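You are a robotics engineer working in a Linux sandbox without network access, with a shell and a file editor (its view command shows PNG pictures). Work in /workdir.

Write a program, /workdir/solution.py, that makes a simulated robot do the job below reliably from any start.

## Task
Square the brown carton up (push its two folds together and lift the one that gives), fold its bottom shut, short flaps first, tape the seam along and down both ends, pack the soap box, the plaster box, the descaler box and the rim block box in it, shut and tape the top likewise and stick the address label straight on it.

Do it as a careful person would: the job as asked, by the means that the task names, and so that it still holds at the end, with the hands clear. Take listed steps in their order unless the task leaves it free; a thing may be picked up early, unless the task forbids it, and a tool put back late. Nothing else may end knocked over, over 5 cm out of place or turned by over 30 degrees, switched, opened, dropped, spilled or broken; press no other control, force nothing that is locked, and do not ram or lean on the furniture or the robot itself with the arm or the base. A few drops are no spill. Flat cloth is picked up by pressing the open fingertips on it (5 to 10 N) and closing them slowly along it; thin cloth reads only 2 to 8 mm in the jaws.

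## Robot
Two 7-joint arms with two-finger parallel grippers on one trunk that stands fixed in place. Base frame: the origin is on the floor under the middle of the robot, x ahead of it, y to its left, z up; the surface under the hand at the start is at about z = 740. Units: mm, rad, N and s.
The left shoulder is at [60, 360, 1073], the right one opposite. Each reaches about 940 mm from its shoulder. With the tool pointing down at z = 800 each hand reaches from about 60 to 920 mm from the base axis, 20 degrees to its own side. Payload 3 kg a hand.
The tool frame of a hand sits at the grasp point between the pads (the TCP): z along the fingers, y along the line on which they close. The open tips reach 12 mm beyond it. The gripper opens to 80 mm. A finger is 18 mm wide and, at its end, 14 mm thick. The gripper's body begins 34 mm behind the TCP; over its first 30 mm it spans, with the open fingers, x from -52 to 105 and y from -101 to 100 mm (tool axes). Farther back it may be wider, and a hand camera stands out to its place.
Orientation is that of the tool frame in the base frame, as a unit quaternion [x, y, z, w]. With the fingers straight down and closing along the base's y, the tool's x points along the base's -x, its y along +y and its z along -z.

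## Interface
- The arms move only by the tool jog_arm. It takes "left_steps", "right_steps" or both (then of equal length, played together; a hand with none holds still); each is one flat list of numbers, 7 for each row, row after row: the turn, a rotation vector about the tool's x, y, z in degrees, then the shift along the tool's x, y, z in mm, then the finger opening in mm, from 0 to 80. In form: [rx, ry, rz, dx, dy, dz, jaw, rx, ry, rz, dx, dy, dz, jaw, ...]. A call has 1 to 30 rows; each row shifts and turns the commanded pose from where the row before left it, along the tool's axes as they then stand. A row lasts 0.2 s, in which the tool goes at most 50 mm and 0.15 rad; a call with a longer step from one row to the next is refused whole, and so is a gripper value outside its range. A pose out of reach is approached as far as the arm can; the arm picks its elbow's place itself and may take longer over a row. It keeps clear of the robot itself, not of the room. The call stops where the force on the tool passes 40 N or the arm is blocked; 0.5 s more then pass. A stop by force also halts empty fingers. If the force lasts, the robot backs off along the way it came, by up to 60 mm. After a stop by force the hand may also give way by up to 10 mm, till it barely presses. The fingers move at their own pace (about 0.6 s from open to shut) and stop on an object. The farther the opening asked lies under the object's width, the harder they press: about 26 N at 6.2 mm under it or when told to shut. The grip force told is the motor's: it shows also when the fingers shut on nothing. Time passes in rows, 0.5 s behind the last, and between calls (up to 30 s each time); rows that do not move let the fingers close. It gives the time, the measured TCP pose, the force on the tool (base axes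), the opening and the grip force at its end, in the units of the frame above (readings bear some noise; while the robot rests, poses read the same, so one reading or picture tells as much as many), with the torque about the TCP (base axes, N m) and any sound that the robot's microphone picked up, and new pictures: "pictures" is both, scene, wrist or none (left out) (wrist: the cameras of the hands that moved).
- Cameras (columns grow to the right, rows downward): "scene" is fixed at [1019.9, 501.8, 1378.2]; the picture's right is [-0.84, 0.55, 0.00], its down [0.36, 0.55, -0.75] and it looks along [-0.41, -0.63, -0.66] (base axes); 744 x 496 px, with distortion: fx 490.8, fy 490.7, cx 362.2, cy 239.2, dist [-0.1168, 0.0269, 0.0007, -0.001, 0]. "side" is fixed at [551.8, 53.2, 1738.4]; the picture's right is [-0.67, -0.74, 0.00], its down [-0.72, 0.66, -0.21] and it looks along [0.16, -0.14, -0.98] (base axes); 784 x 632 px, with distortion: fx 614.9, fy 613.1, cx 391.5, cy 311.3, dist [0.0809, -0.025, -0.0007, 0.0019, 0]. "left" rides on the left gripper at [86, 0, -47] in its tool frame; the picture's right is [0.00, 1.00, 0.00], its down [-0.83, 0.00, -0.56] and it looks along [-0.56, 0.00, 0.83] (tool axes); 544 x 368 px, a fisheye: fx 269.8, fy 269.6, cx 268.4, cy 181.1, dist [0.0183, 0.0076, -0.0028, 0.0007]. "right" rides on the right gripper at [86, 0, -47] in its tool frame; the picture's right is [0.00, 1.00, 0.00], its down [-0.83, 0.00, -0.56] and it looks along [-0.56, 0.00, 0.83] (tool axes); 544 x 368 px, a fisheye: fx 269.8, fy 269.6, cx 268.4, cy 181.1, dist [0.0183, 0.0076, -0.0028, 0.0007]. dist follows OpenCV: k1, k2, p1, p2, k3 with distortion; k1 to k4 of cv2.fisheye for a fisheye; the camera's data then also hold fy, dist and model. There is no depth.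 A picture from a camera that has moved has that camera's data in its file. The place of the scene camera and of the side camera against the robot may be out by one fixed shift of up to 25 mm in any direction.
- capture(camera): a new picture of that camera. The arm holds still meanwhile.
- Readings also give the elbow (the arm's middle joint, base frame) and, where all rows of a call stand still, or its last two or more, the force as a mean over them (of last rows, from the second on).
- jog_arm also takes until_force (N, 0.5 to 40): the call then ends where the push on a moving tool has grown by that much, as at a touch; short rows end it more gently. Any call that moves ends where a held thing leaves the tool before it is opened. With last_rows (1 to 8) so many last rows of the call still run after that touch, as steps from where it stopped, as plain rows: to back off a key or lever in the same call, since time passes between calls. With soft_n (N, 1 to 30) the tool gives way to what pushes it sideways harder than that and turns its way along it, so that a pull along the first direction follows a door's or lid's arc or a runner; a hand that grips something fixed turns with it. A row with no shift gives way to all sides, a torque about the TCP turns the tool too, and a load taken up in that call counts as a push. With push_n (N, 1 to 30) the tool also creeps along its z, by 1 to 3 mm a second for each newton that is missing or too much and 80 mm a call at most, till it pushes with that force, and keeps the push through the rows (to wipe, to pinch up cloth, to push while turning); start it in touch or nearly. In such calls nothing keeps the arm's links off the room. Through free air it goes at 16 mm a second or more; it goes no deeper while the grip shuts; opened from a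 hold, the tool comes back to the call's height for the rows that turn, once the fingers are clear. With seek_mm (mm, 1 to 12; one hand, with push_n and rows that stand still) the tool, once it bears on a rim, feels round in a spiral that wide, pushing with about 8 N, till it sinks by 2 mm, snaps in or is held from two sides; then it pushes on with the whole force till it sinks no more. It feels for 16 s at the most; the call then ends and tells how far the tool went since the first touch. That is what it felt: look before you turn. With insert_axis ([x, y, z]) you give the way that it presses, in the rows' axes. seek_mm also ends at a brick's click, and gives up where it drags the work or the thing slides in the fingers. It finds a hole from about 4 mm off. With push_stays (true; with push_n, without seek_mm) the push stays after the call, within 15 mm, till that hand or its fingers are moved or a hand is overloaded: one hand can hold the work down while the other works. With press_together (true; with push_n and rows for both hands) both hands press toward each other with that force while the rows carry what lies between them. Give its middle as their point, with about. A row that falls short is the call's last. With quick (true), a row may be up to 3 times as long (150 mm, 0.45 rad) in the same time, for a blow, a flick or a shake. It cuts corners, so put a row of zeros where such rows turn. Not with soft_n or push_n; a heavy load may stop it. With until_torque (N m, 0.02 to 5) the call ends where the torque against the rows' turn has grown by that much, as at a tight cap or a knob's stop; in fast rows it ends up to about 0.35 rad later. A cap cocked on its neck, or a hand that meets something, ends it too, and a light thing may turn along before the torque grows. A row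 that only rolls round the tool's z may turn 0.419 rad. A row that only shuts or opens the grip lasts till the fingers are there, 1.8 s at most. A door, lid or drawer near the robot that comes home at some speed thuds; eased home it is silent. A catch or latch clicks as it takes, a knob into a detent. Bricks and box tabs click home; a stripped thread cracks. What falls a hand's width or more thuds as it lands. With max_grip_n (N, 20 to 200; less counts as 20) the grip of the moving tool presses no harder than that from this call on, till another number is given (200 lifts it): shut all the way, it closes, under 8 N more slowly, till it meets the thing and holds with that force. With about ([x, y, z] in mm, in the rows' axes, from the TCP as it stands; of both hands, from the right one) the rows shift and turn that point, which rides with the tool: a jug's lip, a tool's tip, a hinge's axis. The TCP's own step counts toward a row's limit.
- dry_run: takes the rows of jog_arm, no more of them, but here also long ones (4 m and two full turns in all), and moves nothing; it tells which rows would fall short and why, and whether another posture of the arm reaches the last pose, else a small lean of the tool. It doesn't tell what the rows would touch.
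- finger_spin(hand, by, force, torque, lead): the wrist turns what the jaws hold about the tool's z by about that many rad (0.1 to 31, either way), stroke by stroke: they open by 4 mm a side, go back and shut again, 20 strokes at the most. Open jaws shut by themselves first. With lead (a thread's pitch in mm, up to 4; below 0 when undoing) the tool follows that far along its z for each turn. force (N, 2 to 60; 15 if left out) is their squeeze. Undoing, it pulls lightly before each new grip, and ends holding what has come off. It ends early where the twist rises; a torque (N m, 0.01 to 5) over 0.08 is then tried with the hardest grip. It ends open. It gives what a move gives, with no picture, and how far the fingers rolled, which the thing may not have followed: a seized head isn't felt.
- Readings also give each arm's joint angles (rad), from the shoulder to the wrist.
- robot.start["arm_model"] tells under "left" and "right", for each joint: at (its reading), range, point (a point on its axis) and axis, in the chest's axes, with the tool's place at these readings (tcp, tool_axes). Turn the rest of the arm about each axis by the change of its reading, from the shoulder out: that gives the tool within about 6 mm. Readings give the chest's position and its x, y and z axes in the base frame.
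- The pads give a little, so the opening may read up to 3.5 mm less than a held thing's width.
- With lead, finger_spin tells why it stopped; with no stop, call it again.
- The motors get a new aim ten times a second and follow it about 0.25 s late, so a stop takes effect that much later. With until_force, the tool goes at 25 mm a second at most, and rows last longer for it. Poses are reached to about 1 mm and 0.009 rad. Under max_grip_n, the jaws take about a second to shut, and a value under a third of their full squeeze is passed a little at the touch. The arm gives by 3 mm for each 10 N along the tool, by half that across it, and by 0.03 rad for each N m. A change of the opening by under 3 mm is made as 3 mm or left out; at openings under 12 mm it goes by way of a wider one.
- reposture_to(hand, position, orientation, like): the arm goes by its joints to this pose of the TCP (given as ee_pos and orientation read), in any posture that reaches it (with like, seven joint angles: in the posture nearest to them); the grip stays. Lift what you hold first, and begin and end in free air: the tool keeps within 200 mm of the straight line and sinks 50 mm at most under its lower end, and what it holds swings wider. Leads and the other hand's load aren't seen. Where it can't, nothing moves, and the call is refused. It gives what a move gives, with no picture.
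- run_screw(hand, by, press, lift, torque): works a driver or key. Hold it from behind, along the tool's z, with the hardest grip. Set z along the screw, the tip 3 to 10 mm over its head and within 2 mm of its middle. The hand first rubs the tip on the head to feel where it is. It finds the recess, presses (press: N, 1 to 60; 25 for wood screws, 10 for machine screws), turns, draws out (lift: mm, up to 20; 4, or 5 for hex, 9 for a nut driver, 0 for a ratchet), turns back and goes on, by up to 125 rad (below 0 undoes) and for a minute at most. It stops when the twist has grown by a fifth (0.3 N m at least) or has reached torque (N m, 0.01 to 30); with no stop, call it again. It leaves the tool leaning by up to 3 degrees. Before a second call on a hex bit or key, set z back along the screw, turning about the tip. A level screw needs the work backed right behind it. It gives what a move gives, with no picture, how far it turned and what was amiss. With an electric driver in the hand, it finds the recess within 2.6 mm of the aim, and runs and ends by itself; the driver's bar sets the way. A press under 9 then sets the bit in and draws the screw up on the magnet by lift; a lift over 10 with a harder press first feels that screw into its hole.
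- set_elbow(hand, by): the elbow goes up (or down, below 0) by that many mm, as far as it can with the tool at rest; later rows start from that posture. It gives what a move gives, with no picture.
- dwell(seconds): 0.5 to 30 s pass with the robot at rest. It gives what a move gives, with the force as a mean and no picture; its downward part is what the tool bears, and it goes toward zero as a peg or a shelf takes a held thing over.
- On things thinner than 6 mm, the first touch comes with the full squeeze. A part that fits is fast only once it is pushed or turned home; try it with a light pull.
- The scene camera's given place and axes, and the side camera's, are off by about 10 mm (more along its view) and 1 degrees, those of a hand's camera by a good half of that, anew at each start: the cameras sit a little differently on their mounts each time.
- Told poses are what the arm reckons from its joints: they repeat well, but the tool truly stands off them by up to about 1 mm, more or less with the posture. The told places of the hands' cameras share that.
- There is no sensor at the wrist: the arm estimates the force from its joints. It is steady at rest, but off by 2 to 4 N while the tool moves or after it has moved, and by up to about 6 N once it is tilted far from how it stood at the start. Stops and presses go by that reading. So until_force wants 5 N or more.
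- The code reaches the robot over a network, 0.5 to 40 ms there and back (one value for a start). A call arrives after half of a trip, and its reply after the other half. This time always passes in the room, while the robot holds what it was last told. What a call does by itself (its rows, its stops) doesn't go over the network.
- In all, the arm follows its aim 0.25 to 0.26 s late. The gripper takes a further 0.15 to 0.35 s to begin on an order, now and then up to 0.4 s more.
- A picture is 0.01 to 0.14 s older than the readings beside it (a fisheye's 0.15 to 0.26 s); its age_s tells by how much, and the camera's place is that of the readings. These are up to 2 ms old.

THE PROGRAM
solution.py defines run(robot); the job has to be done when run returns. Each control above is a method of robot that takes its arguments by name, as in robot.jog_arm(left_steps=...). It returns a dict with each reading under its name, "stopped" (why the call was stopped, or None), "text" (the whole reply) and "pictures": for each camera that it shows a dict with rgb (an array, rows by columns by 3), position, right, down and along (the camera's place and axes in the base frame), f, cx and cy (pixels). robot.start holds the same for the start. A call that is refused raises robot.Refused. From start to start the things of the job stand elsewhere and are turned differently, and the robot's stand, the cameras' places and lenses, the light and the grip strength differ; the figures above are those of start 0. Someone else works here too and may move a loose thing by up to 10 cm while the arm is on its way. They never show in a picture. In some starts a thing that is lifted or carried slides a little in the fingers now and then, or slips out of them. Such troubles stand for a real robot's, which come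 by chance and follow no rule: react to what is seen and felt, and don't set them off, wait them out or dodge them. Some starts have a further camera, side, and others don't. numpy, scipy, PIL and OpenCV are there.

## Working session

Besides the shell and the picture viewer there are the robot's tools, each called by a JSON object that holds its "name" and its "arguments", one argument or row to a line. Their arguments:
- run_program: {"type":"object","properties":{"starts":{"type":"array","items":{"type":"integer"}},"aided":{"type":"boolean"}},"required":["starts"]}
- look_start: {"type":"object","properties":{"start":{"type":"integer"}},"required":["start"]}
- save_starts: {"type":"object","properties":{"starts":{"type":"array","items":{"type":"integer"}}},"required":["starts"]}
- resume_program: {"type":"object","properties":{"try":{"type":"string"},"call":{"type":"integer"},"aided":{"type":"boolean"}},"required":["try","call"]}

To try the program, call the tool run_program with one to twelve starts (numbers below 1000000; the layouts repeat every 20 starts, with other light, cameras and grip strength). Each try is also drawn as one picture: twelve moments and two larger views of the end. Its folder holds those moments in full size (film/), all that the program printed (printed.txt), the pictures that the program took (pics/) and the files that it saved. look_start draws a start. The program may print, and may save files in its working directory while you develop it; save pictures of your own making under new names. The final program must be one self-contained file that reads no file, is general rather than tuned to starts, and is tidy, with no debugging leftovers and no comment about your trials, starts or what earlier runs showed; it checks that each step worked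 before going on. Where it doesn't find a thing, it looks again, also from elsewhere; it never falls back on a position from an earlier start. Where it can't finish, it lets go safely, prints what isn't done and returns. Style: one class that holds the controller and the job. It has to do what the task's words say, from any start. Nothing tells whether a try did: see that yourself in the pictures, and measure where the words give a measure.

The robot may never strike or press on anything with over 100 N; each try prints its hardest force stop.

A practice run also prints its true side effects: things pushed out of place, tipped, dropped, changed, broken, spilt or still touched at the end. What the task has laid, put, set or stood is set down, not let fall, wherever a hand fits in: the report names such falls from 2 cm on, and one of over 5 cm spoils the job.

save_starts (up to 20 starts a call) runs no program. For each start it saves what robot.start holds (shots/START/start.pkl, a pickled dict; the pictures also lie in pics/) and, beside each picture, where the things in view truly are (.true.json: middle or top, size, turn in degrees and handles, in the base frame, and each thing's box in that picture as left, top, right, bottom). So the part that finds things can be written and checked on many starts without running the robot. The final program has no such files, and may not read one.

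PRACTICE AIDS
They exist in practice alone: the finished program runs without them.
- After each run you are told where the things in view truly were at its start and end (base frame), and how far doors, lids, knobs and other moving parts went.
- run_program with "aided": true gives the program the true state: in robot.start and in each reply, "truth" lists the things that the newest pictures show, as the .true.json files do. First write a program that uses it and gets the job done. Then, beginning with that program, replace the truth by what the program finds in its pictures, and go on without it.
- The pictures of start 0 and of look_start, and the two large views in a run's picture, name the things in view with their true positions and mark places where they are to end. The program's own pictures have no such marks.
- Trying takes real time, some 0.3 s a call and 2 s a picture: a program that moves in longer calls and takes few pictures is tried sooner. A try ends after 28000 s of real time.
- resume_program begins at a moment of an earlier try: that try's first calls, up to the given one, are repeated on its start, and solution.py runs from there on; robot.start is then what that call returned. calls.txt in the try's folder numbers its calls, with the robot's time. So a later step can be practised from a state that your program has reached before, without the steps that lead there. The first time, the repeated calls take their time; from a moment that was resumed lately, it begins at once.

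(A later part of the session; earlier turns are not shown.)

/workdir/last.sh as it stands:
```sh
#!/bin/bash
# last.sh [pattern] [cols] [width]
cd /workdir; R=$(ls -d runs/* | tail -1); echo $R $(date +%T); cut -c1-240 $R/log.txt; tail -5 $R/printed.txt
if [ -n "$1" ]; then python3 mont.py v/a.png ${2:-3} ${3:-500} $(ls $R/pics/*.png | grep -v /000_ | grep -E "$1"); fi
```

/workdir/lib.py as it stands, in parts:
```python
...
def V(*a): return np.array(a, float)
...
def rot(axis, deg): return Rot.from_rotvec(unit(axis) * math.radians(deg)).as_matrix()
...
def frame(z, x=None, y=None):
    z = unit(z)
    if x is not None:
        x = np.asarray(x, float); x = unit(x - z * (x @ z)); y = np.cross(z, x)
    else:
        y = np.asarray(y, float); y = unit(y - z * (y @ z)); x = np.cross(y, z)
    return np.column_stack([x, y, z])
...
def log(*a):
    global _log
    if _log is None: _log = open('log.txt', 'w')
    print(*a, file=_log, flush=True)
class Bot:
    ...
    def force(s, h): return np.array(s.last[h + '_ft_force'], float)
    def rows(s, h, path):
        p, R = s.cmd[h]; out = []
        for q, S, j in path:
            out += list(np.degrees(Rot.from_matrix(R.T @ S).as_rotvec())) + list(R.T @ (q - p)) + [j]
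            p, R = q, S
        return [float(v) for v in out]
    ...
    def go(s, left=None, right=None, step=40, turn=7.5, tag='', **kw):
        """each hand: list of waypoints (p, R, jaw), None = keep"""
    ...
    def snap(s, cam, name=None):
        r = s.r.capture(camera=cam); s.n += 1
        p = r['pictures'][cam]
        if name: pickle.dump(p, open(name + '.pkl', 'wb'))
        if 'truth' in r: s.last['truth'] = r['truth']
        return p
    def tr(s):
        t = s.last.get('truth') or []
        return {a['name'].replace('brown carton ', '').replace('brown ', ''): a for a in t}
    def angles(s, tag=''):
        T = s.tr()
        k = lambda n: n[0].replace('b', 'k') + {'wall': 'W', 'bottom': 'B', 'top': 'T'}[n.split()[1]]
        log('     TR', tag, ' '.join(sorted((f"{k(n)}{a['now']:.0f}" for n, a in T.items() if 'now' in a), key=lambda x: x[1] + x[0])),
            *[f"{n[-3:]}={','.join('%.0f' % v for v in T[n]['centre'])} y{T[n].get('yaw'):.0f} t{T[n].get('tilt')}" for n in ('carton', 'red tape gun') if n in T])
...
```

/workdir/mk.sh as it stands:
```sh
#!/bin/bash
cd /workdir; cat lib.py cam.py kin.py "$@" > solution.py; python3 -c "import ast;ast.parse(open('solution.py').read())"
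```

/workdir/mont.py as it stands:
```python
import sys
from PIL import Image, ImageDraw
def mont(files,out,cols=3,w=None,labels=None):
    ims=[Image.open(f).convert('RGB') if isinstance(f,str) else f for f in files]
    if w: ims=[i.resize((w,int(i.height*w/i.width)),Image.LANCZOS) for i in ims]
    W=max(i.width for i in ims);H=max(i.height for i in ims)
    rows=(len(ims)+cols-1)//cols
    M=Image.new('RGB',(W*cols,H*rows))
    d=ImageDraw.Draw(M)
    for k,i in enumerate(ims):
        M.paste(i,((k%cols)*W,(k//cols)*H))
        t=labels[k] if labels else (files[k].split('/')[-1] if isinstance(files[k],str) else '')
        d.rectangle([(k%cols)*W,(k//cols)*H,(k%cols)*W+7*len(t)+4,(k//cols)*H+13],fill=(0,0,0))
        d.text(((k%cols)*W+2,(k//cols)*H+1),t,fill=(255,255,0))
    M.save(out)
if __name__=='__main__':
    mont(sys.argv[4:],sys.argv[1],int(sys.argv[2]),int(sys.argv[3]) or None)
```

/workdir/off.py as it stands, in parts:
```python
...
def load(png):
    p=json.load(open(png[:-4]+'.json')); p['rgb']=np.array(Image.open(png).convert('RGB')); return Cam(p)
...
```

```bash
cd /workdir && cat e3.py && cat e6.py && cat cam.py kin.py plan.py gunlib.py && ls runs
```

```text
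def run(robot):
    b = Bot(robot); b.angles()
    x=696; yl=-50; yr=yl-410
    RL=frame(-Z,x=Y); RR=rot(X,20)@frame(-Z,x=Y)
    tipR=lambda y,z: V(x,y,z)-RR@V(9,0,12)
    b.go(right=(tipR(yr-10,747),RR,60),step=3,until_force=8,tag='push'); b.angles()
    b.go(right=(tipR(yr+20,747),RR,60),step=3,until_force=8,tag='push'); b.angles()
    p0=b.cmd['right'][0]+V(0,2,0)
    b.go(right=(p0,RR,60),pictures='wrist'); b.angles()
    c=p0+V(0,170,-6)
    for th in (6,12,20,30,45,60,75,90,100,110):
        a=math.radians(th)
        b.go(right=(c+V(0,-170*math.cos(a)+min(th/4,5),170*math.sin(a)-min(th/4,5)),RR,60),left=(None,None,60),step=6,tag=f'th{th}',pictures='both' if th in (45,110) else None); b.angles()
    p=b.cmd['right'][0]
    b.go(right=(p+V(0,-60,10),RR,60),step=6,tag='back'); b.angles()
    b.go(right=(p+V(0,-120,60),RR,60),step=10,tag='back',pictures='both'); b.angles()
    robot.dwell(seconds=5); b.snap('scene'); b.angles()
def run(robot):
    b = Bot(robot)
    RL=rot(X,-10)@frame(-Z,x=Y)
    b.go(right=[(V(760,-250,900),DOWN,80),(V(760,-250,772),DOWN,80)],left=(V(560,150,1000),RL,60))
    b.go(right=(V(760,-250,745),DOWN,80),step=3,until_force=7,tag='touch')
    p=b.cmd['right'][0]-4*Z
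    b.go(right=(p,DOWN,80),tag='press')
    b.go(right=(p+V(-100,-25,0),DOWN,80),step=12,tag='drag'); b.angles()
    b.go(right=(V(660,-275,830),DOWN,36),pictures='scene'); b.angles()
    c=b.tr()['carton']['centre']; x=c[0]; yl=c[1]+121; yr=yl-412
    RR=rot(X,16)@DOWN
    tipR=lambda y,z: V(x,y,z)-RR@V(0,-18,12)
    tipL=lambda y,z: V(x,y,z)-RL@V(-9,0,12)
    b.go(left=[(tipL(yl+10,850),RL,60),(tipL(yl+10,745),RL,60)],right=[(tipR(yr-10,850),RR,36),(tipR(yr-10,746),RR,36)],step=25)
    b.go(left=(tipL(yl,745),RL,60),step=3)
    b.go(right=(tipR(yr+25,746),RR,36),step=3,until_force=10,tag='push'); b.angles()
    p0=b.cmd['right'][0]
    c=p0+V(0,170,-6); r=165
    for th in (2,8,15,25,35,45,55):
        a=math.radians(th)
        b.go(right=(c+V(0,-r*math.cos(a),r*math.sin(a)),RR,36),left=(None,None,60),step=6,tag=f'th{th}',pictures='scene' if th==55 else None); b.angles()
        F=b.force('right'); r+=np.clip(0.3*(F@V(0,-math.cos(a),math.sin(a))-(10 if th<8 else 5)),-2,2)
    b.go(left=(tipL(yl+60,900),RL,60),step=15); b.angles()
    def arc(t0,t1):
        nonlocal r
        for th in np.linspace(t0,t1,1+int(abs(t1-t0)/12)+1)[1:]:
            a=math.radians(th)
            b.go(right=(c+V(0,-r*math.cos(a),r*math.sin(a)),RR,36),step=8,tag=f'th{th:.0f} r{r:.0f}')
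            F=b.force('right'); r+=np.clip(0.3*(F@V(0,-math.cos(a),math.sin(a))-4),-2,2)
        b.angles()
    b.go(left=(V(560,150,1000),RL,60))
    arc(55,90); b.snap('scene'); arc(90,130); b.snap('scene')
    for th in (120,110,100,90,80,70):
        a=math.radians(th)
        b.go(right=(c+V(0,-180*math.cos(a),178*math.sin(a)),RR,36),step=8,tag=f'back{th}'); b.angles()
    b.go(right=(b.cmd['right'][0]+V(0,-40,60),RR,36),step=10,pictures='scene'); b.angles()
class Cam:
    def __init__(s, p):
        s.p = p; s.o = np.array(p['position'], float)
        M = np.column_stack([p['right'], p['down'], p['along']]); u, _, vt = np.linalg.svd(M); s.R = u @ vt
        s.K = np.array([[p['f'], 0, p['cx']], [0, p.get('fy', p['f']), p['cy']], [0, 0, 1.]])
        s.d = np.array(p.get('dist', [0] * 5), float); s.fish = p.get('model') == 'fisheye'; s.rgb = p.get('rgb')
    def project(s, P):
        P = np.asarray(P, float); c = (P.reshape(-1, 3) - s.o) @ s.R
        if s.fish:
            r = np.hypot(c[:, 0], c[:, 1]) + 1e-9; t = np.arctan2(r, c[:, 2]); k = s.d
            xy = c[:, :2] * (t * (1 + k[0] * t**2 + k[1] * t**4 + k[2] * t**6 + k[3] * t**8) / r)[:, None]
            xy[t > 1.5] = 99
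        else:
            x, y = (c[:, :2] / np.maximum(c[:, 2:], 1e-6)).T; r2 = x * x + y * y; k = s.d
            g = 1 + k[0] * r2 + k[1] * r2**2 + k[4] * r2**3
            xy = np.column_stack([x * g + 2 * k[2] * x * y + k[3] * (r2 + 2 * x * x), y * g + k[2] * (r2 + 2 * y * y) + 2 * k[3] * x * y])
            xy[r2 > 2.0] = 99
        return (xy * [s.K[0, 0], s.K[1, 1]] + s.K[:2, 2]).reshape(P.shape[:-1] + (2,))
    def ray(s, uv):
        uv = np.asarray(uv, float); a = uv.reshape(-1, 1, 2)
        n = (cv2.fisheye.undistortPoints(a, s.K, s.d[:4]) if s.fish else cv2.undistortPoints(a, s.K, s.d)).reshape(-1, 2)
        d = np.column_stack([n, np.ones(len(n))]) @ s.R.T
        return (d / np.linalg.norm(d, axis=1, keepdims=True)).reshape(uv.shape[:-1] + (3,))
    def at_z(s, uv, z):
        d = s.ray(uv); return s.o + d * ((z - s.o[2]) / d[..., 2:])
    def ortho(s, o, u, v, nu, nv, res):
        g = np.asarray(o, float) + (np.arange(nu)[None, :, None] * res) * u + (np.arange(nv)[:, None, None] * res) * v
        m = s.project(g).astype(np.float32)
        return cv2.remap(s.rgb, m[..., 0], m[..., 1], cv2.INTER_LINEAR)
SHOULDER = {'left': V(60, 360, 1073), 'right': V(60, -360, 1073)}
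class Arm:
    def __init__(s, m, chest=V(0, 0, 1073)):
        s.at = np.array(m['at']); s.lo, s.hi = np.array(m['range']).T
        s.pt = np.array(m['point']) + chest; s.ax = np.array([unit(a) for a in m['axis']])
        s.tcp = np.array(m['tcp']) + chest
        u, _, vt = np.linalg.svd(np.array(m['tool_axes']).T); s.R0 = u @ vt
        s.K = np.array([np.cross(np.eye(3), a) for a in s.ax]); s.K2 = s.K @ s.K
    def fk(s, q):
        d = np.asarray(q) - s.at
        Rs = np.eye(3) + np.sin(d)[:, None, None] * s.K + (1 - np.cos(d))[:, None, None] * s.K2
        R = np.eye(3); t = np.zeros(3); P = np.empty((7, 3)); A = np.empty((7, 3))
        for i in range(7):
            P[i] = R @ s.pt[i] + t; A[i] = R @ s.ax[i]
            R = R @ Rs[i]; t = P[i] - R @ s.pt[i]
        return R @ s.tcp + t, R @ s.R0, P, A
    def ik(s, p, R, q, it=60, rest=None, gain=0.1, margin=0.03):
        q = np.array(q, float)
        for k in range(it):
            c, S, P, A = s.fk(q)
            e = np.r_[(p - c) / 300, cv2.Rodrigues(R @ S.T)[0].ravel()]
            J = np.vstack([np.cross(A, c - P).T / 300, A.T])
            n = np.linalg.norm(e)
            if n < 1e-4 and (rest is None or k > 25): break
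            if n > 0.3: e *= 0.3 / n
            Ji = J.T @ np.linalg.inv(J @ J.T + 1e-3 * np.eye(6))
            dq = Ji @ e
            if rest is not None and k <= 20:
                nv = np.linalg.svd(J)[2][-1]; dq += nv * (nv @ (gain * rest(q)))
            q = np.clip(q + dq, s.lo + margin, s.hi - margin)
        c, S, P, A = s.fk(q)
        return q, np.linalg.norm(p - c) + 300 * np.linalg.norm(cv2.Rodrigues(R @ S.T)[0])
    def margin(s, q): return float(np.min(np.minimum(q - s.lo, s.hi - q)))
from off import *
exec(open('/workdir/gunlib.py').read())
def spheres(h,q,jaw=40):
    p,R,P,A=ARM[h].fk(q); side=A[5]*(1 if h=='right' else -1); W=P[4]
    f=A[4]*np.sign(A[4]@(P[3]-W)); S=[]
    for t in (0,.33,.66): S.append((P[1]+t*(P[2]-P[1]),62,'upper'))
    for k in (-35,35): S.append((P[3]+k*A[3],60,'elbow'))
    for d in (384,320,250): S.append((W+f*d,58,'fore'))
    for d,o,r in ((190,45,40),(140,75,32),(90,85,32),(45,80,40),(0,65,52)): S.append((W+f*d+side*o,r,'strip'))
    S.append((W,55,'wrist'))
    for z in (-245,-205,-165,-135): S.append((p+R@V(0,0,z),48,'l7'))
    S.append((p+R@V(42,0,-200)*0+(W+P[6]-R[:,2]*107)/2,50,'l6'))
    for y in (-75,-38,0,38,75):
        S.append((p+R@V(0,y,-58),24,'hand')); S.append((p+R@V(0,y,-78),28,'hand'))
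    S.append((p+R@V(86,0,-50),19,'cam')); S.append((p+R@V(55,0,-85),12,'cam')); S.append((p+R@V(-38,0,-60),18,'box'))
    return S
def box(c,size,yaw=0): return (np.array(c,float),rot(Z,yaw),np.array(size)/2)
ROOM={'table':box((930,-200,720),(746,1400,40)),'boxes':box((710,110,757),(240,280,34)),'feeder':box((910,90,777),(200,200,76)),'card':box((1130,-250,900),(230,420,320))}
def clear(h,q,room=None,other=None):
    S=spheres(h,q); best=(999,'')
    for n,(c,R,hs) in (ROOM if room is None else room).items():
        for p,r,nm in S:
            d=np.abs(R.T@(p-c))-hs; d=np.linalg.norm(np.maximum(d,0))+min(d.max(),0)-r
            if d<best[0]: best=(round(float(d)),nm+'-'+n)
    if other is not None:
        for p2,r2,n2 in other:
            for p,r,nm in S:
                d=np.linalg.norm(p-p2)-r-r2
                if d<best[0]: best=(round(float(d)),nm+'-o'+n2)
    return best
def sols(h,p,R,n=40,seed=0):
    A=ARM[h]; rng=np.random.default_rng(seed); out=[]
    for i in range(n):
        q0=A.at if i==0 else np.clip(A.at+rng.normal(0,1,7)*V(.6,.5,.7,.4,1.3,.6,1.5),A.lo+.1,A.hi-.1)
        q,e=A.ik(p,R,q0,50)
        if e<1 and q[3]>0.5 and all(np.abs(q-o).max()>0.3 for o in out): out.append(q)
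    return sorted(out,key=lambda q:-A.margin(q))
def track(h,q,poses,step=25,turn=8):
    A=ARM[h]; Q=[]; worst=0; c,S=A.fk(q)[:2]
    for w in poses:
        p,R=w[:2]; rv=Rot.from_matrix(S.T@R).as_rotvec(); n=max(1,int(np.ceil(max(np.linalg.norm(p-c)/step,np.degrees(np.linalg.norm(rv))/turn))))
        for k in range(1,n+1):
            q,e=A.ik(c+(p-c)*k/n,S@Rot.from_rotvec(rv*k/n).as_matrix(),q,15); worst=max(worst,e)
        c,S=p,R; Q.append(q)
    return np.array(Q),worst
def gun_true(b):
    """gun frame (origin at roller) from truth"""
    t=b.tr().get('red tape gun')
    if not t: return None
    return t
def gun_frame(s, alpha, up=Z):
    a=math.radians(alpha); gx=-math.cos(a)*s-math.sin(a)*up; gy=-math.sin(a)*s+math.cos(a)*up
    return np.column_stack([gx,gy,np.cross(gx,gy)])
def gun_in_tool(b,h='right'):
    t=b.tr().get('red tape gun')
    if not t: log('     no gun'); return
    p,R=b.pose(h); c=R.T@(np.array(t['centre'])-p); k=R.T@(np.array(t['handles'][0])-p)
    log('     gun in tool: centre',np.round(c),'handle',np.round(k),'yaw',t['yaw'],'tilt',t['tilt'])
    return c,k
002_start8
003_start8
004_start8
005_start8
006_start8
007_start8
008_start8
```

View /workdir/start0/pics/000_scene.png

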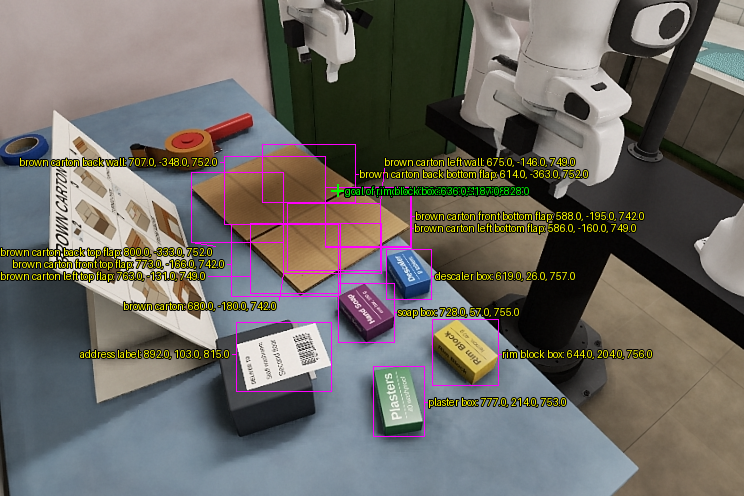

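```bash
cd /workdir && cat runs/005_start8/log.txt | cut -c1-220; echo; cat runs/008_start8/log.txt | cut -c1-220; ls shots/8 shots/8/*; cat off.py
```

```text
     TR  fB0 kB0 lB0 fT0 kT0 lT0 kW178 lW2 ton=694,-171,742 y-92 t0 gun=784,-586,769 y10 t0
[1] 16s push | r 696,-482,755 F -0.9,1.1,1.7 w60.1
     TR  fB0 kB0 lB0 fT0 kT0 lT0 kW178 lW2 ton=694,-171,742 y-92 t0 gun=784,-586,769 y10 t0
[2] 18s push STOP:stopped in row 7 (right hand): the force on the tool changed | r 695,-470,755 err -1,-17,-0/0 F 0.9,0.2,0.4 w60.1
     TR  fB0 kB0 lB0 fT0 kT0 lT0 kW178 lW2 ton=698,-168,742 y-90 t0 gun=784,-586,769 y10 t0
[3] 19s  | r 695,-470,755 F 0.3,-1.5,0.1 w60.1
     TR  fB0 kB0 lB0 fT0 kT0 lT0 kW178 lW2 ton=698,-167,742 y-90 t0 gun=784,-586,769 y10 t0
[4] 20s th6 | l 696,-39,755 err 1,3,-0/0 F -1.9,4.5,-1.7 w60.1 | r 696,-468,765 err 0,-3,-0/0 F -0.8,-3.8,-0.3 w60.1
     TR  fB0 kB0 lB0 fT0 kT0 lT0 kW178 lW2 ton=698,-167,744 y-90 t1 gun=784,-586,769 y10 t0
[5] 21s th12 | l 696,-37,755 err 2,5,-0/0 F -1.9,7.7,-1.1 w60.1 | r 696,-466,781 err 0,-4,0/0 F -1.0,-8.7,-0.9 w60.1
     TR  fB0 kB0 lB0 fT0 kT0 lT0 kW178 lW2 ton=698,-165,749 y-90 t3 gun=784,-586,769 y10 t0
[6] 22s th20 | l 697,-36,755 err 2,6,-0/0 F -1.8,10.2,-1.3 w60.1 | r 696,-458,803 err 0,-5,1/0 F -0.3,-9.1,0.4 w60.1
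     TR  fB0 kB0 lB0 fT0 kT0 lT0 kW162 lW18 ton=699,-164,742 y-90 t0 gun=784,-586,769 y10 t0
[7] 24s th30 | l 697,-36,755 err 2,7,-0/0 F -2.2,11.1,-0.9 w60.1 | r 696,-446,832 err 0,-6,3/0 F 0.3,-9.6,2.6 w60.1
     TR  fB0 kB0 lB0 fT0 kT0 lT0 kW152 lW28 ton=699,-164,742 y-90 t0 gun=784,-586,769 y10 t0
[8] 26s th45 | l 697,-35,754 err 2,8,-1/0 F -2.1,12.3,-1.3 w60.1 | r 697,-419,868 err 2,-6,4/0 F 0.2,-11.9,7.5 w60.1
     TR  fB0 kB0 lB0 fT0 kT0 lT0 rT-0 kW137 lW43 ton=699,-164,742 y-90 t0
[9] 28s th60 | l 699,-33,758 err 4,9,3/2 F -3.2,20.2,4.0 w60.1 | r 697,-388,896 err 1,-10,5/1 F -0.5,-15.6,5.9 w60.1
     TR  fB0 kB0 lB0 fT0 kT0 lT0 rT-0 kW122 lW58 ton=700,-166,742 y-90 t0
[10] 30s th75 | l 703,-28,765 err 8,14,10/4 F -0.5,30.5,14.6 w60.1 | r 698,-348,919 err 3,-11,11/1 F -0.4,-20.3,15.2 w60.1
     resync left
     resync right
     TR  fB0 kB0 lB0 fT0 kT0 lT0 rT-0 kW102 lW78 ton=704,-182,742 y-91 t0
[11] 31s th90 STOP:stopped in row 4 (left hand): the force on the tool passed i | l 705,-26,765 err 2,3,0/2 F 0.1,8.1,1.7 w60.1 | r 699,-342,921 err 3,-50,7/1 F 0.6,-3.8,1.1 w60.1
     TR  fB0 kB0 lB0 fT0 kT0 lT0 rT-0 kW99 lW81 ton=703,-184,742 y-91 t0
[12] 35s th100 | l 712,-12,766 err 7,13,1/6 F -1.9,32.9,-0.5 w60.1 | r 697,-280,912 err 2,-16,1/2 F -0.7,-33.8,2.0 w60.1
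     ! stops so far: 1, the hardest at 43 N
     resync left
     resync right
     TR  fB0 kB0 lB0 fT0 kT0 lT0 rT-0 kW64 lW116 ton=705,-213,750 y-91 t4
[13] 36s th110 STOP:stopped in row 3 (right hand): the force on the tool passed  | l 711,-13,766 err -0,-1,0/3 F -2.2,4.7,-3.7 w60.1 | r 696,-279,910 err 1,-44,6/2 F 0.2,-4.9,0.4 w60.1
     TR  kB0 lB-0 rB-0 kT0 lT-0 rT-0 kW66 lW114 rW114 ton=702,-217,742 y-91 t0
[14] 38s back | r 697,-336,922 err 0,3,2/0 F 1.1,0.3,4.8 w60.1
     ! stops so far: 2, the hardest at 43 N
     TR  kB0 lB-0 rB-0 kT0 lT-0 rT-0 kW86 lW94 rW94 ton=705,-216,742 y-91 t0
[15] 41s back | r 697,-395,970 err 0,4,0/0 F 0.1,0.5,0.0 w60.1
     ! stops so far: 2, the hardest at 43 N
     TR  kB0 lB-0 rB-0 kT0 lT-0 rT-0 kW131 lW49 rW49 ton=705,-216,742 y-91 t0
     TR  kB0 lB-0 rB-0 kT0 lT-0 rT-0 kW131 lW49 rW49 ton=705,-216,742 y-91 t0

[1] 4s  | l 560,150,1000 F -0.2,2.6,-0.8 w60.1 | r 760,-251,772 F -0.2,0.0,0.9 w79.9
[2] 6s touch STOP:stopped in row 5 (right hand): the force on the tool changed | r 759,-250,766 err -1,-0,20/0 F 0.6,-0.3,1.3 w79.9
[3] 6s press | r 760,-250,765 err 0,0,4/0 F -2.4,-0.6,8.1 w79.9
[4] 9s drag | r 662,-275,766 err 2,0,4/0 F 1.9,1.4,6.8 w79.9
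     TR  fB0 kB0 lB0 rB-0 fT0 kT0 kW178 lW2 rW2 ton=690,-187,742 y-93 t0
[5] 10s  | r 660,-276,829 F 0.8,-0.7,0.7 w35.6
     TR  fB0 kB0 lB0 rB-0 fT0 kT0 kW178 lW2 rW2 ton=690,-187,742 y-93 t0
[6] 14s  | l 690,-46,755 F -1.1,1.7,-1.2 w60.1 | r 691,-474,762 F -0.2,0.2,1.2 w35.6
[7] 15s  | l 689,-56,755 F -2.9,4.2,-2.8 w60.1
[8] 18s push STOP:stopped in row 9 (right hand): the force on the tool changed | r 691,-460,762 err 1,-21,-0/1 F 0.1,-2.5,-0.2 w36.0
     TR  fB0 kB0 lB0 rB-0 kT0 lT0 kW178 lW2 rW2 ton=691,-184,742 y-93 t0
[9] 18s th2 | l 690,-51,755 err -0,4,-0/1 F -2.3,8.8,-2.5 w60.1 | r 690,-457,762 err -0,-3,0/0 F 2.2,-7.4,-0.1 w37.0
     TR  fB0 kB0 lB0 rB-0 kT0 lT0 kW178 lW2 rW2 ton=691,-181,742 y-93 t0
[10] 20s th8 | l 690,-50,755 err 0,5,-1/1 F -2.6,9.8,-2.5 w60.1 | r 692,-456,779 err 1,-3,0/0 F 0.5,-7.6,0.4 w37.0
     TR  fB0 kB0 lB0 rB-0 kT0 lT0 kW178 lW2 rW2 ton=691,-181,747 y-93 t2
[11] 21s th15 | l 690,-50,755 err 0,5,-1/1 F -2.6,10.7,-2.6 w60.1 | r 691,-453,800 err 0,-4,1/0 F 0.6,-9.9,1.2 w37.3
     TR  fB0 kB0 lB0 rB-0 kT0 lT0 kW178 lW2 rW2 ton=691,-180,753 y-93 t5
[12] 22s th25 | l 690,-48,755 err 0,7,-1/1 F -3.1,13.1,-2.1 w60.4 | r 692,-448,828 err 1,-8,2/0 F 2.3,-12.7,0.5 w38.0
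     TR  fB0 kB0 lB0 rB-0 kT0 lT0 kW178 lW2 rW2 ton=691,-178,761 y-93 t9
[13] 24s th35 | l 691,-47,754 err 1,8,-1/1 F -3.1,16.7,-1.1 w60.4 | r 692,-434,855 err 1,-6,2/0 F 1.8,-11.7,4.0 w37.6
     TR  fB0 kB0 lB0 rB-0 kT0 lT0 kW178 lW2 rW2 ton=693,-173,773 y-92 t15
[14] 26s th45 | l 691,-46,754 err 1,9,-1/1 F -3.1,17.6,-1.0 w60.4 | r 692,-422,881 err 2,-12,5/1 F 2.9,-21.8,6.9 w38.9
     resync right
     TR  fB0 kB0 lB0 rB-0 kT0 lT0 kW178 lW2 rW2 ton=693,-170,781 y-92 t19
[15] 28s th55 STOP:stopped in row 7 (right hand): the force on the tool passed  | l 691,-41,754 err 1,14,-1/2 F -0.5,3.4,-2.7 w60.1 | r 694,-408,899 err 3,-19,2/1 F -0.4,0.2,1.5 w51.8
     TR  fB0 kB0 lB0 fT0 kT0 lT0 rT-0 kW178 lW2 ton=693,-164,785 y-92 t21
[16] 30s  | l 690,5,910 F -0.3,1.9,-1.9 w60.1
     ! heard: thud
     TR  fB0 kB-0 lB-1 kT-0 lT-1 rT1 kW178 lW2 ton=694,-153,742 y-92 t0 gun=784,-586,769 y10 t0
[17] 33s  | l 561,150,1000 F -1.7,2.0,-1.3 w60.1
[18] 35s th67 r171 | r 690,-359,913 F -0.1,0.2,-0.1 w36.0
[19] 36s th78 r170 | r 690,-326,923 F 0.0,-1.0,-0.4 w36.0
[20] 38s th90 r169 | r 690,-291,925 F 0.2,-1.4,0.0 w36.0
     TR  fB0 kB-0 lB-1 fT1 kT-0 lT-1 rT1 kW178 lW2 ton=694,-153,742 y-92 t0
[22] 39s th100 r168 | r 690,-262,921 F -0.5,-1.3,0.5 w36.0
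[23] 41s th110 r166 | r 691,-234,912 F 0.5,-0.8,0.1 w36.0
[24] 42s th120 r165 | r 690,-209,898 err -0,-2,-1/0 F 0.4,-0.4,1.0 w36.0
[25] 43s th130 r164 | r 691,-186,882 err -0,-2,-0/0 F 0.1,-0.3,0.8 w36.0
     TR  fB0 kB-0 lB-1 fT1 kT-0 lT-1 kW178 lW2 rW2 ton=694,-153,742 y-92 t0
[27] 45s back120 | r 690,-201,910 F -0.5,1.4,-0.6 w36.0
     TR  fB0 kB-0 lB-1 fT1 kT-0 lT-1 kW178 lW2 rW2 ton=694,-153,742 y-92 t0
[28] 46s back110 | r 691,-230,923 F -0.3,1.1,-0.5 w36.0
     TR  fB0 kB-0 lB-1 fT1 kT-0 lT-1 kW178 lW2 rW2 ton=694,-153,742 y-92 t0
[29] 48s back100 | r 690,-260,931 F 1.2,0.2,0.5 w36.0
     TR  fB0 kB-0 lB-1 rB0 fT1 kT-0 kW178 lW2 rW2 ton=694,-153,742 y-92 t0
[30] 49s back90 | r 691,-291,934 F 0.8,0.8,1.0 w36.0
     TR  fB0 kB-0 rB0 fT1 kT-0 lT-1 kW178 lW2 rW2 ton=694,-153,742 y-92 t0
[31] 50s back80 | r 690,-322,931 F -0.2,1.2,0.7 w36.0
     TR  fB0 kB-0 rB0 fT1 kT-0 lT-1 kW178 lW2 rW2 ton=694,-153,742 y-92 t0
[32] 52s back70 | r 690,-353,922 err -0,-2,-1/0 F 1.1,0.7,0.8 w36.0
     TR  fB0 kB-0 rB0 fT1 kT-0 kW178 lW2 rW2 ton=694,-153,742 y-92 t0 gun=784,-586,769 y10 t0
[33] 54s  | r 690,-392,984 F -0.1,1.2,-0.3 w36.0
     TR  fB0 kB-0 lB-1 rB0 fT1 kT-0 kW178 lW2 ton=694,-153,742 y-92 t0 gun=784,-586,769 y10 t0
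shots/8/start.pkl

shots/8:
pics
start.pkl

shots/8/pics:
000_left.json
000_left.png
000_left.true.json
000_right.json
000_right.png
000_right.true.json
000_scene.json
000_scene.png
000_scene.true.json
000_side.json
000_side.png
000_side.true.json
import json, glob, sys
from PIL import Image, ImageDraw
from mont import mont
for f in ('lib.py','cam.py','kin.py'): exec(open('/workdir/'+f).read())
np.set_printoptions(precision=2, suppress=True, linewidth=160)
def load(png):
    p=json.load(open(png[:-4]+'.json')); p['rgb']=np.array(Image.open(png).convert('RGB')); return Cam(p)
S8=pickle.load(open('/workdir/shots/8/start.pkl','rb'))
ARM={h:Arm(S8['arm_model'][h]) for h in ('left','right')}
def grid(c,z,x0,x1,y0,y1,res=0.5,step=20):
    """top view, +x up, +y left"""
    im=Image.fromarray(c.ortho(V(x1,y1,z),-Y,-X,int((y1-y0)/res),int((x1-x0)/res),res)); d=ImageDraw.Draw(im,'RGBA')
    for x in range(int(math.ceil(x0/step)*step),int(x1),step):
        d.line([(0,(x1-x)/res),(im.width,(x1-x)/res)],fill=(255,255,255,60)); d.text((0,(x1-x)/res),str(x),fill=(255,255,0))
    for y in range(int(math.ceil(y0/step)*step),int(y1),step):
        d.line([((y1-y)/res,0),((y1-y)/res,im.height)],fill=(255,255,255,60)); d.text(((y1-y)/res,14),str(y),fill=(255,255,0))
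    return im
```

```bash
cd /workdir && python3 - <<'E'
import json,numpy as np
for s in range(9):
    T={}
    for c in ('scene','side','left','right'):
        try:
            d=json.load(open(f'shots/{s}/pics/000_{c}.true.json'))
        except: continue
        d=d if isinstance(d,list) else d.get('things',d)
        for a in d: T[a['name']]=a
    c=T['brown carton']; yaw=np.radians(c['yaw']); u=np.array([np.cos(yaw),np.sin(yaw)]); w=np.array([-u[1],u[0]]); c0=np.array(c['centre'][:2])
    o=f"{s} c={c0} yaw={c['yaw']} L={np.round(c0-120*u)} R={np.round(c0+290*u)}"
    for n,a in T.items():
        if n.endswith('box') and 'goal' not in n or 'gun' in n:
            p=np.array(a['centre'][:2]); y=np.radians(a['yaw']); e=np.array([np.cos(y),np.sin(y)]); f=np.array([-e[1],e[0]]); sz=a['size']
            P=np.array([p+i*e*sz[0]/2+j*f*sz[1]/2 for i in(-1,1) for j in (-1,1)])-c0
            if 'gun' in n: o+=f" gun {p} y{a['yaw']} gap{(P@u).min()-290:.0f}"
            else: o+=f" | {n[:4]} gap{-(P@u).max()-120:.0f} w{(P@w).min():.0f}..{(P@w).max():.0f}"
    print(o)
print(json.dumps(T['brown carton'])); print(json.dumps(T['brown carton left wall'])); print(list(T))
E
```

```text
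0 c=[ 680. -180.] yaw=-81.0 L=[661. -61.] R=[ 725. -466.] | soap gap61 w52..117 | plas gap202 w111..204 | desc gap47 w-64..8 | rim  gap219 w-4..53
1 c=[ 718. -209.] yaw=-72.0 L=[681. -95.] R=[ 808. -485.] | soap gap2 w112..206 | plas gap167 w125..219 | desc gap76 w7..74 | rim  gap228 w31..94
2 c=[ 685. -168.] yaw=-74.0 L=[652. -53.] R=[ 765. -447.] | soap gap8 w93..171 | plas gap130 w134..213 | desc gap28 w-1..70 | rim  gap187 w75..131
3 c=[ 738. -201.] yaw=-91.0 L=[740. -81.] R=[ 733. -491.] | soap gap35 w2..85 | plas gap170 w-12..58 | desc gap66 w-101..-51 | rim  gap229 w-146..-64
4 c=[ 705. -167.] yaw=-78.0 L=[680. -50.] R=[ 765. -451.] | soap gap28 w23..101 | plas gap152 w112..203 | desc gap40 w-86..2 | rim  gap164 w12..67Traceback (most recent call last):
  File "<stdin>", line 10, in <module>
KeyError: 'brown carton'
```

```bash
cd /workdir && python3 - <<'E'
import json,numpy as np
for s in range(9):
    T={}
    for c in ('scene','side','left','right'):
        try:
            d=json.load(open(f'shots/{s}/pics/000_{c}.true.json'))
        except: continue
        d=d if isinstance(d,list) else d.get('things',d)
        for a in d: T[a['name']]=a
    if 'brown carton' not in T: print(s,list(T)); continue
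    c=T['brown carton']; yaw=np.radians(c['yaw']); u=np.array([np.cos(yaw),np.sin(yaw)]); w=np.array([-u[1],u[0]]); c0=np.array(c['centre'][:2])
    o=f"{s} c={c0} yaw={c['yaw']} L={np.round(c0-120*u)} R={np.round(c0+290*u)}"
    for n,a in T.items():
        if n.endswith('box') and 'goal' not in n or 'gun' in n:
            p=np.array(a['centre'][:2]); y=np.radians(a['yaw']); e=np.array([np.cos(y),np.sin(y)]); f=np.array([-e[1],e[0]]); sz=a['size']
            P=np.array([p+i*e*sz[0]/2+j*f*sz[1]/2 for i in(-1,1) for j in (-1,1)])-c0
            if 'gun' in n: o+=f" gun {p} y{a['yaw']} gap{(P@u).min()-290:.0f}"
            else: o+=f" | {n[:4]} gap{-(P@u).max()-120:.0f} w{(P@w).min():.0f}..{(P@w).max():.0f}"
    print(o)
print(json.dumps(T['brown carton'])); print(json.dumps(T['brown carton left wall']))
E
python3 mont.py v/a.png 3 520 $(for s in 0 1 2 3 4 5 6 7 8; do echo shots/$s/pics/000_side.png; done)
```

```text
0 c=[ 680. -180.] yaw=-81.0 L=[661. -61.] R=[ 725. -466.] | soap gap61 w52..117 | plas gap202 w111..204 | desc gap47 w-64..8 | rim  gap219 w-4..53
1 c=[ 718. -209.] yaw=-72.0 L=[681. -95.] R=[ 808. -485.] | soap gap2 w112..206 | plas gap167 w125..219 | desc gap76 w7..74 | rim  gap228 w31..94
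2 c=[ 685. -168.] yaw=-74.0 L=[652. -53.] R=[ 765. -447.] | soap gap8 w93..171 | plas gap130 w134..213 | desc gap28 w-1..70 | rim  gap187 w75..131
3 c=[ 738. -201.] yaw=-91.0 L=[740. -81.] R=[ 733. -491.] | soap gap35 w2..85 | plas gap170 w-12..58 | desc gap66 w-101..-51 | rim  gap229 w-146..-64
4 c=[ 705. -167.] yaw=-78.0 L=[680. -50.] R=[ 765. -451.] | soap gap28 w23..101 | plas gap152 w112..203 | desc gap40 w-86..2 | rim  gap164 w12..67
5 ['soap box', 'brown carton inside', 'plaster box', 'descaler box', 'rim block box', 'address label', 'brown carton back bottom flap', 'brown carton right bottom flap', 'brown carton back wall', 'brown carton front bottom flap', 'brown carton right wall', 'brown carton left bottom flap', 'brown carton left wall', 'brown carton back top flap', 'brown carton right top flap', 'brown carton front top flap']
6 c=[ 759. -212.] yaw=-95.0 L=[769. -92.] R=[ 734. -501.] | soap gap91 w-105..-50 | plas gap162 w-30..33 | desc gap61 w-193..-139 | rim  gap236 w-169..-81
7 c=[ 737. -208.] yaw=-106.0 L=[770. -93.] R=[ 657. -487.] | soap gap98 w-52..13 | plas gap223 w-104..-13 | desc gap45 w-168..-95 | rim  gap175 w-190..-134
8 c=[ 760. -165.] yaw=-90.0 L=[760. -45.] R=[ 760. -455.] | soap gap41 w-19..39 | plas gap163 w-19..39 | desc gap44 w-110..-60 | rim  gap164 w-114..-56
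{"name": "brown carton", "centre": [760.0, -165.0, 742.0], "size": [240.0, 101.0, 4.0], "yaw": -90.0, "tilt": 0, "foot_top_z": [740.0, 743.0]}
{"name": "brown carton left wall", "centre": [760.0, -130.0, 749.0], "moves": "turns", "axis": [-1.0, 0.0, 0.0], "pivot": [760.0, -215.0, 750.0], "now": 2.0, "shut_open": [90.0, 0.0], "box": [321, 171, 414, 217]}
```

View /workdir/v/a.png

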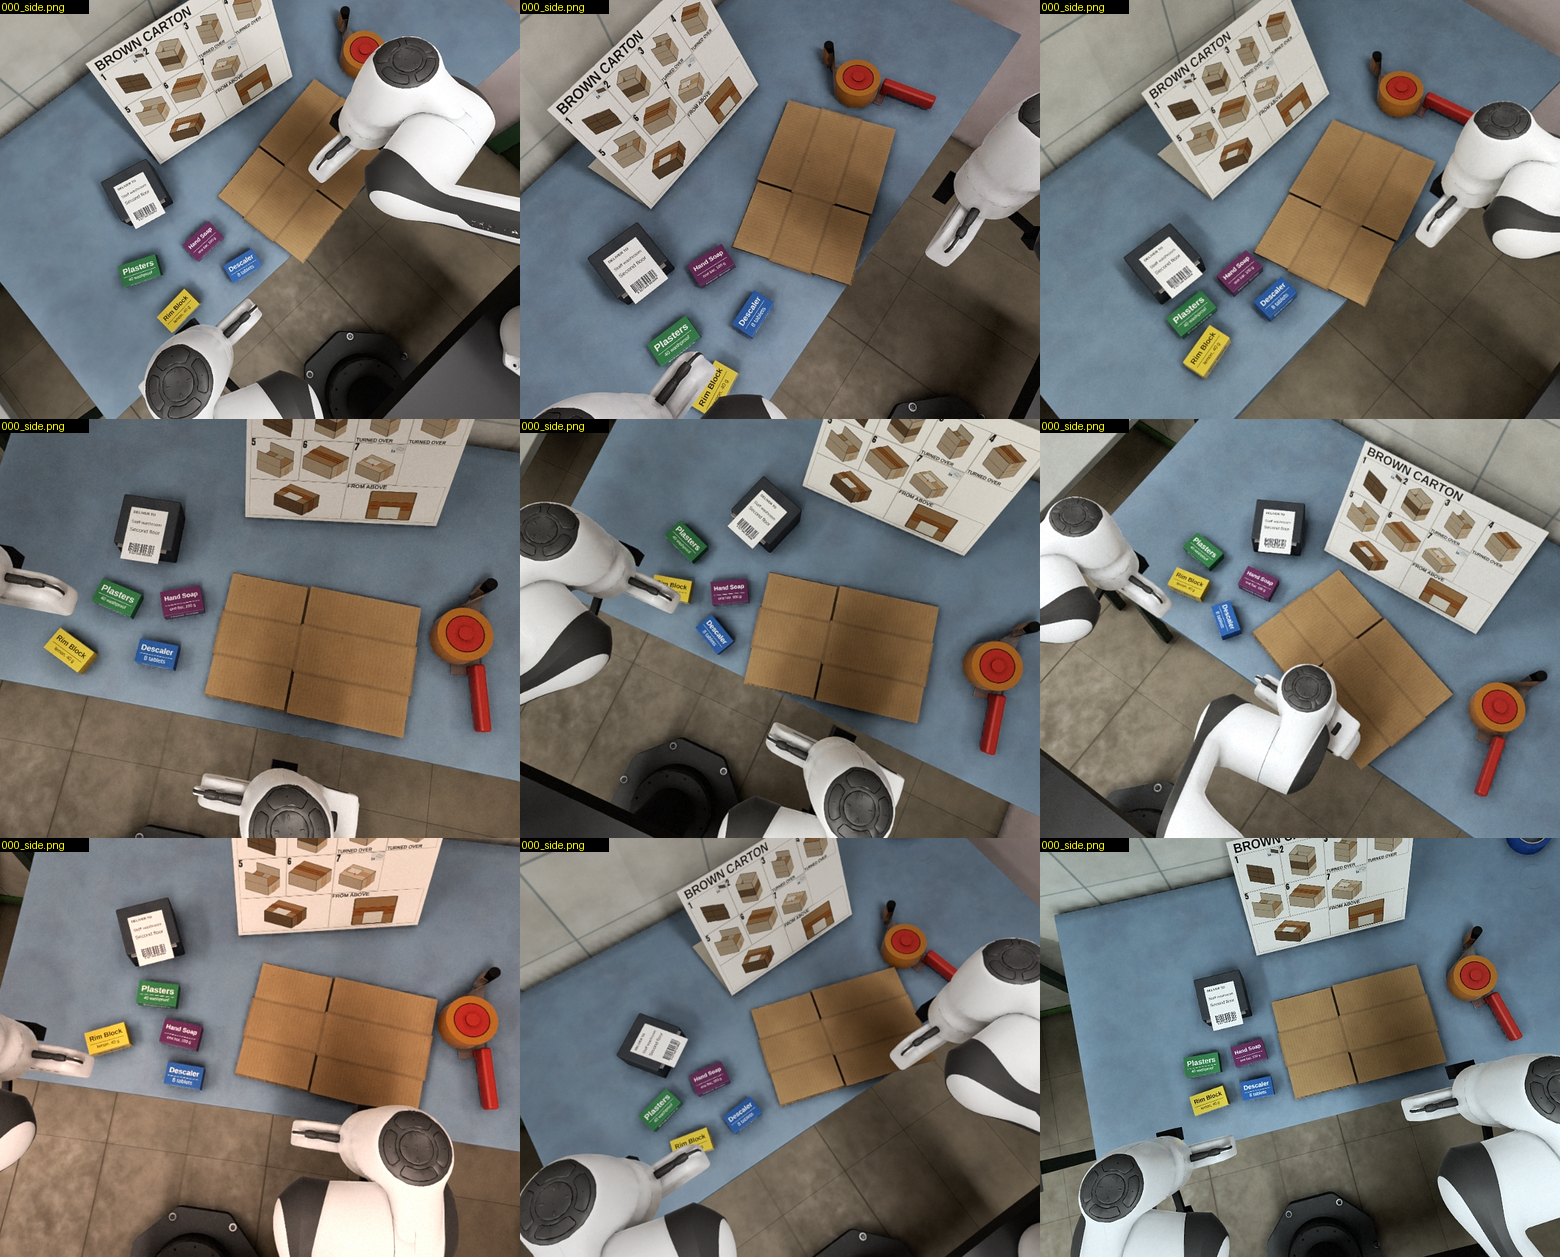

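```bash
cd /workdir && cat > e7.py <<'E'
def run(robot):
    b = Bot(robot); b.snap('scene')
    def fr():
        c=b.tr()['carton']; u=rot(Z,c['yaw'])@X
        return V(c['centre'][0],c['centre'][1],740),u,np.cross(Z,u)
    def ang():
        T=b.tr(); return f"{180-T['back wall']['now']:.1f}/t{T['carton']['tilt']}"
    def trial(name,tl,zl,tr_,zr,lift,camin=True):
        c,u,w=fr()
        RL=rot(w,-tl)@frame(-Z,x=-u); RR=rot(w,tr_)@frame(-Z,x=-u)
        pl=lambda d,z: c+u*(-121-d)+Z*z-RL@V(-9,0,12)
        pr=lambda d,z: c+u*(291+d)+Z*z-RR@V(9,0,12)
        b.go(left=[(pl(8,60),RL,60),(pl(8,zl),RL,60)],right=[(pr(8,60),RR,60),(pr(8,zr),RR,60)],step=40,tag=name)
        b.go(left=(pl(0,zl),RL,60),right=(pr(0,zr),RR,60),step=4)
        out=[]; d=0
        for k in range(14):
            d+=2
            if k==3: zr+=lift
            b.last=b.r.jog_arm(left_steps=b.rows('left',[(pl(-d,zl),RL,60)]),right_steps=b.rows('right',[(pr(-d,zr),RR,60)]))
            b.cmd['left']=(pl(-d,zl),RL); b.cmd['right']=(pr(-d,zr),RR)
            F=b.force('right'); out.append(f"{F@u:.0f}N {ang()}")
            if F@u>28 or 180-b.tr()['back wall']['now']>12: break
        log('    ',' | '.join(out))
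        b.go(left=(pl(-2,zl),RL,60),right=(pr(-2,zr-lift),RR,60),step=4)
        b.go(left=[(pl(8,zl),RL,60),(pl(8,60),RL,60)],right=[(pr(8,zr-lift),RR,60),(pr(8,60),RR,60)],step=15); b.angles()
    trial('A',0,3,20,5,0)
    trial('B',0,3,20,5,15)
    trial('C',0,3,0,3,0)
    trial('D',0,3,0,3,15)
    trial('E',10,3,20,5,15)
    trial('F',-10,3,20,5,15)
    trial('G',0,3,35,5,5)
E
python3 - <<'E'
import numpy as np
exec(open('/workdir/lib.py').read())
u=V(0,-1,0);w=np.cross(Z,u);print(w,rot(w,20)@(-Z))
E
./mk.sh e7.py
```

```text
[ 1.  0. -0.] [ 0.          0.34202014 -0.93969262]
```

{"name": "resume_program", "arguments": {
  "try": "008_start8",
  "call": 5,
  "aided": true
}}

```text
start 8: the program ran to its end; ended at 100 s after 94 calls; force stops 2, the hardest at 52 N; side effects: none; picture: runs/009_start8/film.png
truly, at the start (base frame, mm): brown carton middle [760.0, -165.0, 742.0], turned -90.0 degrees; soap box middle [770.0, 40.0, 755.0], turned -87.0 degrees; brown carton inside top [715.0, -165.0, 828.0], turned -90.0 degrees; plaster box middle [770.0, 165.0, 753.0], turned -94.0 degrees; descaler box middle [675.0, 40.0, 757.0], turned -92.0 degrees; rim block box middle [675.0, 165.0, 756.0], turned -85.0 degrees; address label middle [895.0, 70.0, 815.0], turned -90.0 degrees; brown carton back bottom flap middle [666.0, -335.0, 752.0], turned to 0.0 degrees (shut 90.0, open 0.0); brown carton right bottom flap middle [670.0, -370.0, 745.0], turned to -0.0 degrees (shut 90.0, open 0.0); brown carton back wall middle [760.0, -335.0, 752.0], turned to 178.0 degrees (shut 90.0, open 0.0); brown carton front bottom flap middle [666.0, -165.0, 742.0], turned to 0.0 degrees (shut 90.0, open 0.0); brown carton right wall middle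 [760.0, -370.0, 745.0], turned to 2.0 degrees (shut 90.0, open 0.0); brown carton left bottom flap middle [670.0, -130.0, 749.0], turned to 0.0 degrees (shut 90.0, open 0.0); brown carton left wall middle [760.0, -130.0, 749.0], turned to 2.0 degrees (shut 90.0, open 0.0); label feeder middle [921.0, 70.0, 777.0], turned -90.0 degrees; brown carton back top flap middle [854.0, -335.0, 752.0], turned to 0.0 degrees (shut 90.0, open 0.0)
truly, at the end (base frame, mm): brown carton middle [693.0, -183.0, 742.0], turned -93.0 degrees; soap box middle [770.0, 40.0, 755.0], turned -87.0 degrees; brown carton inside top [649.0, -181.0, 828.0], turned -93.0 degrees; plaster box middle [770.0, 165.0, 753.0], turned -94.0 degrees; descaler box middle [675.0, 40.0, 757.0], turned -92.0 degrees; rim block box middle [675.0, 165.0, 756.0], turned -85.0 degrees; address label middle [895.0, 70.0, 815.0], turned -90.0 degrees; brown carton left wall middle [695.0, -148.0, 749.0], turned to 2.0 degrees (shut 90.0, open 0.0); brown carton left top flap middle [785.0, -153.0, 749.0], turned to 0.0 degrees (shut 90.0, open 0.0); brown carton left bottom flap middle [605.0, -143.0, 749.0], turned to 0.0 degrees (shut 90.0, open 0.0); brown carton back wall middle [684.0, -353.0, 752.0], turned to 178.0 degrees (shut 90.0, open 0.0); red tape gun middle [785.0, -586.0, 769.0], turned 10.0 degrees; brown carton back bottom flap middle [591.0, -348.0, 752.0], turned to 0.0 degrees (shut 90.0, open 0.0); brown carton back top flap middle [778.0, -358.0, 752.0], turned to 0.0 degrees (shut 90.0, open 0.0); brown carton front top flap middle [787.0, -188.0, 742.0], turned to 0.0 degrees (shut 90.0, open 0.0); brown carton front bottom flap middle [600.0, -178.0, 742.0], turned to 0.0 degrees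 (shut 90.0, open 0.0)
truly, parts that move: brown carton back bottom flap turns from 90 (shut) to 0 (open) degrees: 0 at the start, 0 to 0 on the way, 0 at the end; brown carton right bottom flap turns from 90 (shut) to 0 (open) degrees: -0 at the start, -0 to -0 on the way, -0 at the end; brown carton back wall turns from 90 (shut) to 0 (open) degrees: 178 at the start, 172.3 to 178 on the way, 178 at the end; brown carton front bottom flap turns from 90 (shut) to 0 (open) degrees: 0 at the start, 0 to 0.1 on the way, 0 at the end; brown carton right wall turns from 90 (shut) to 0 (open) degrees: 2 at the start, 2 to 7.8 on the way, 2 at the end; brown carton left bottom flap turns from 90 (shut) to 0 (open) degrees: 0 at the start, 0 to 0 on the way, 0 at the end; brown carton left wall turns from 90 (shut) to 0 (open) degrees: 2 at the start, 2 to 7.8 on the way, 2 at the end; brown carton back top flap turns from 90 (shut) to 0 (open) degrees: 0 at the start, 0 to 0 on the way, 0 at the end
```

```bash
cd /workdir && ./last.sh | grep -v '^\[' 
```

```text
runs/009_start8 22:28:32
     3N 2.0/t0 | 6N 2.0/t0 | 10N 2.0/t0 | 12N 2.0/t0 | 15N 2.0/t0 | 19N 2.0/t0 | 23N 2.0/t0 | 26N 3.3/t0 | 30N 3.3/t0
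     TR  kB0 lB0 rB-0 kT0 lT0 kW178 lW2 rW2 ton=690,-186,742 y-93 t0 gun=784,-586,769 y10 t0
     2N 2.0/t0 | 5N 2.0/t0 | 9N 2.0/t0 | 11N 5.6/t0 | 14N 5.9/t0 | 18N 6.1/t0 | 21N 6.1/t0 | 26N 6.5/t0 | 29N 6.6/t0
     TR  fB0 kB0 lB0 rB-0 lT0 kW178 lW2 rW2 ton=691,-185,742 y-93 t0 gun=784,-586,769 y10 t0
     2N 2.0/t0 | 6N 2.0/t0 | 9N 2.0/t0 | 14N 2.0/t0 | 17N 2.1/t0 | 21N 2.2/t0 | 24N 2.2/t0 | 26N 2.4/t0 | 31N 2.3/t0
     TR  kB0 lB0 rB-0 kT0 lT0 kW178 lW2 rW2 ton=692,-184,742 y-93 t0 gun=784,-586,769 y10 t0
     2N 2.0/t0 | 6N 2.0/t0 | 9N 2.0/t0 | 13N 2.0/t2 | 16N 2.0/t2 | 18N 7.1/t0 | 23N 7.3/t0 | 27N 7.5/t0 | 30N 7.7/t0
     TR  kB0 lB0 rB-0 kT0 lT0 kW178 lW2 rW2 ton=692,-183,742 y-93 t0 gun=784,-586,769 y10 t0
     3N 2.0/t0 | 6N 2.0/t0 | 9N 2.0/t0 | 11N 5.8/t0 | 14N 6.1/t0 | 17N 6.2/t0 | 20N 6.2/t0 | 23N 6.4/t0 | 27N 6.7/t0 | 31N 6.9/t0
     TR  kB0 lB0 rB-0 kT0 lT0 kW178 lW2 rW2 ton=693,-183,742 y-93 t0 gun=784,-586,769 y10 t0
     3N 2.0/t0 | 5N 2.0/t0 | 9N 2.0/t0 | 11N 5.6/t0 | 15N 5.8/t0 | 19N 6.2/t0 | 22N 6.4/t0 | 25N 6.6/t0 | 29N 6.6/t0
     TR  fB0 kB0 lB0 rB-0 lT0 kW178 lW2 rW2 ton=693,-183,742 y-93 t0 gun=784,-586,769 y10 t0
     8N 2.0/t0 | 5N 2.0/t0 | 9N 2.0/t0 | 12N 2.0/t0 | 15N 2.0/t0 | 17N 2.0/t0 | 22N 2.1/t0 | 23N 2.6/t0 | 27N 2.7/t0 | 30N 3.0/t0
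     TR  kB0 lB0 rB-0 kT0 lT0 kW178 lW2 rW2 ton=693,-183,742 y-93 t0 gun=785,-586,769 y10 t0
```

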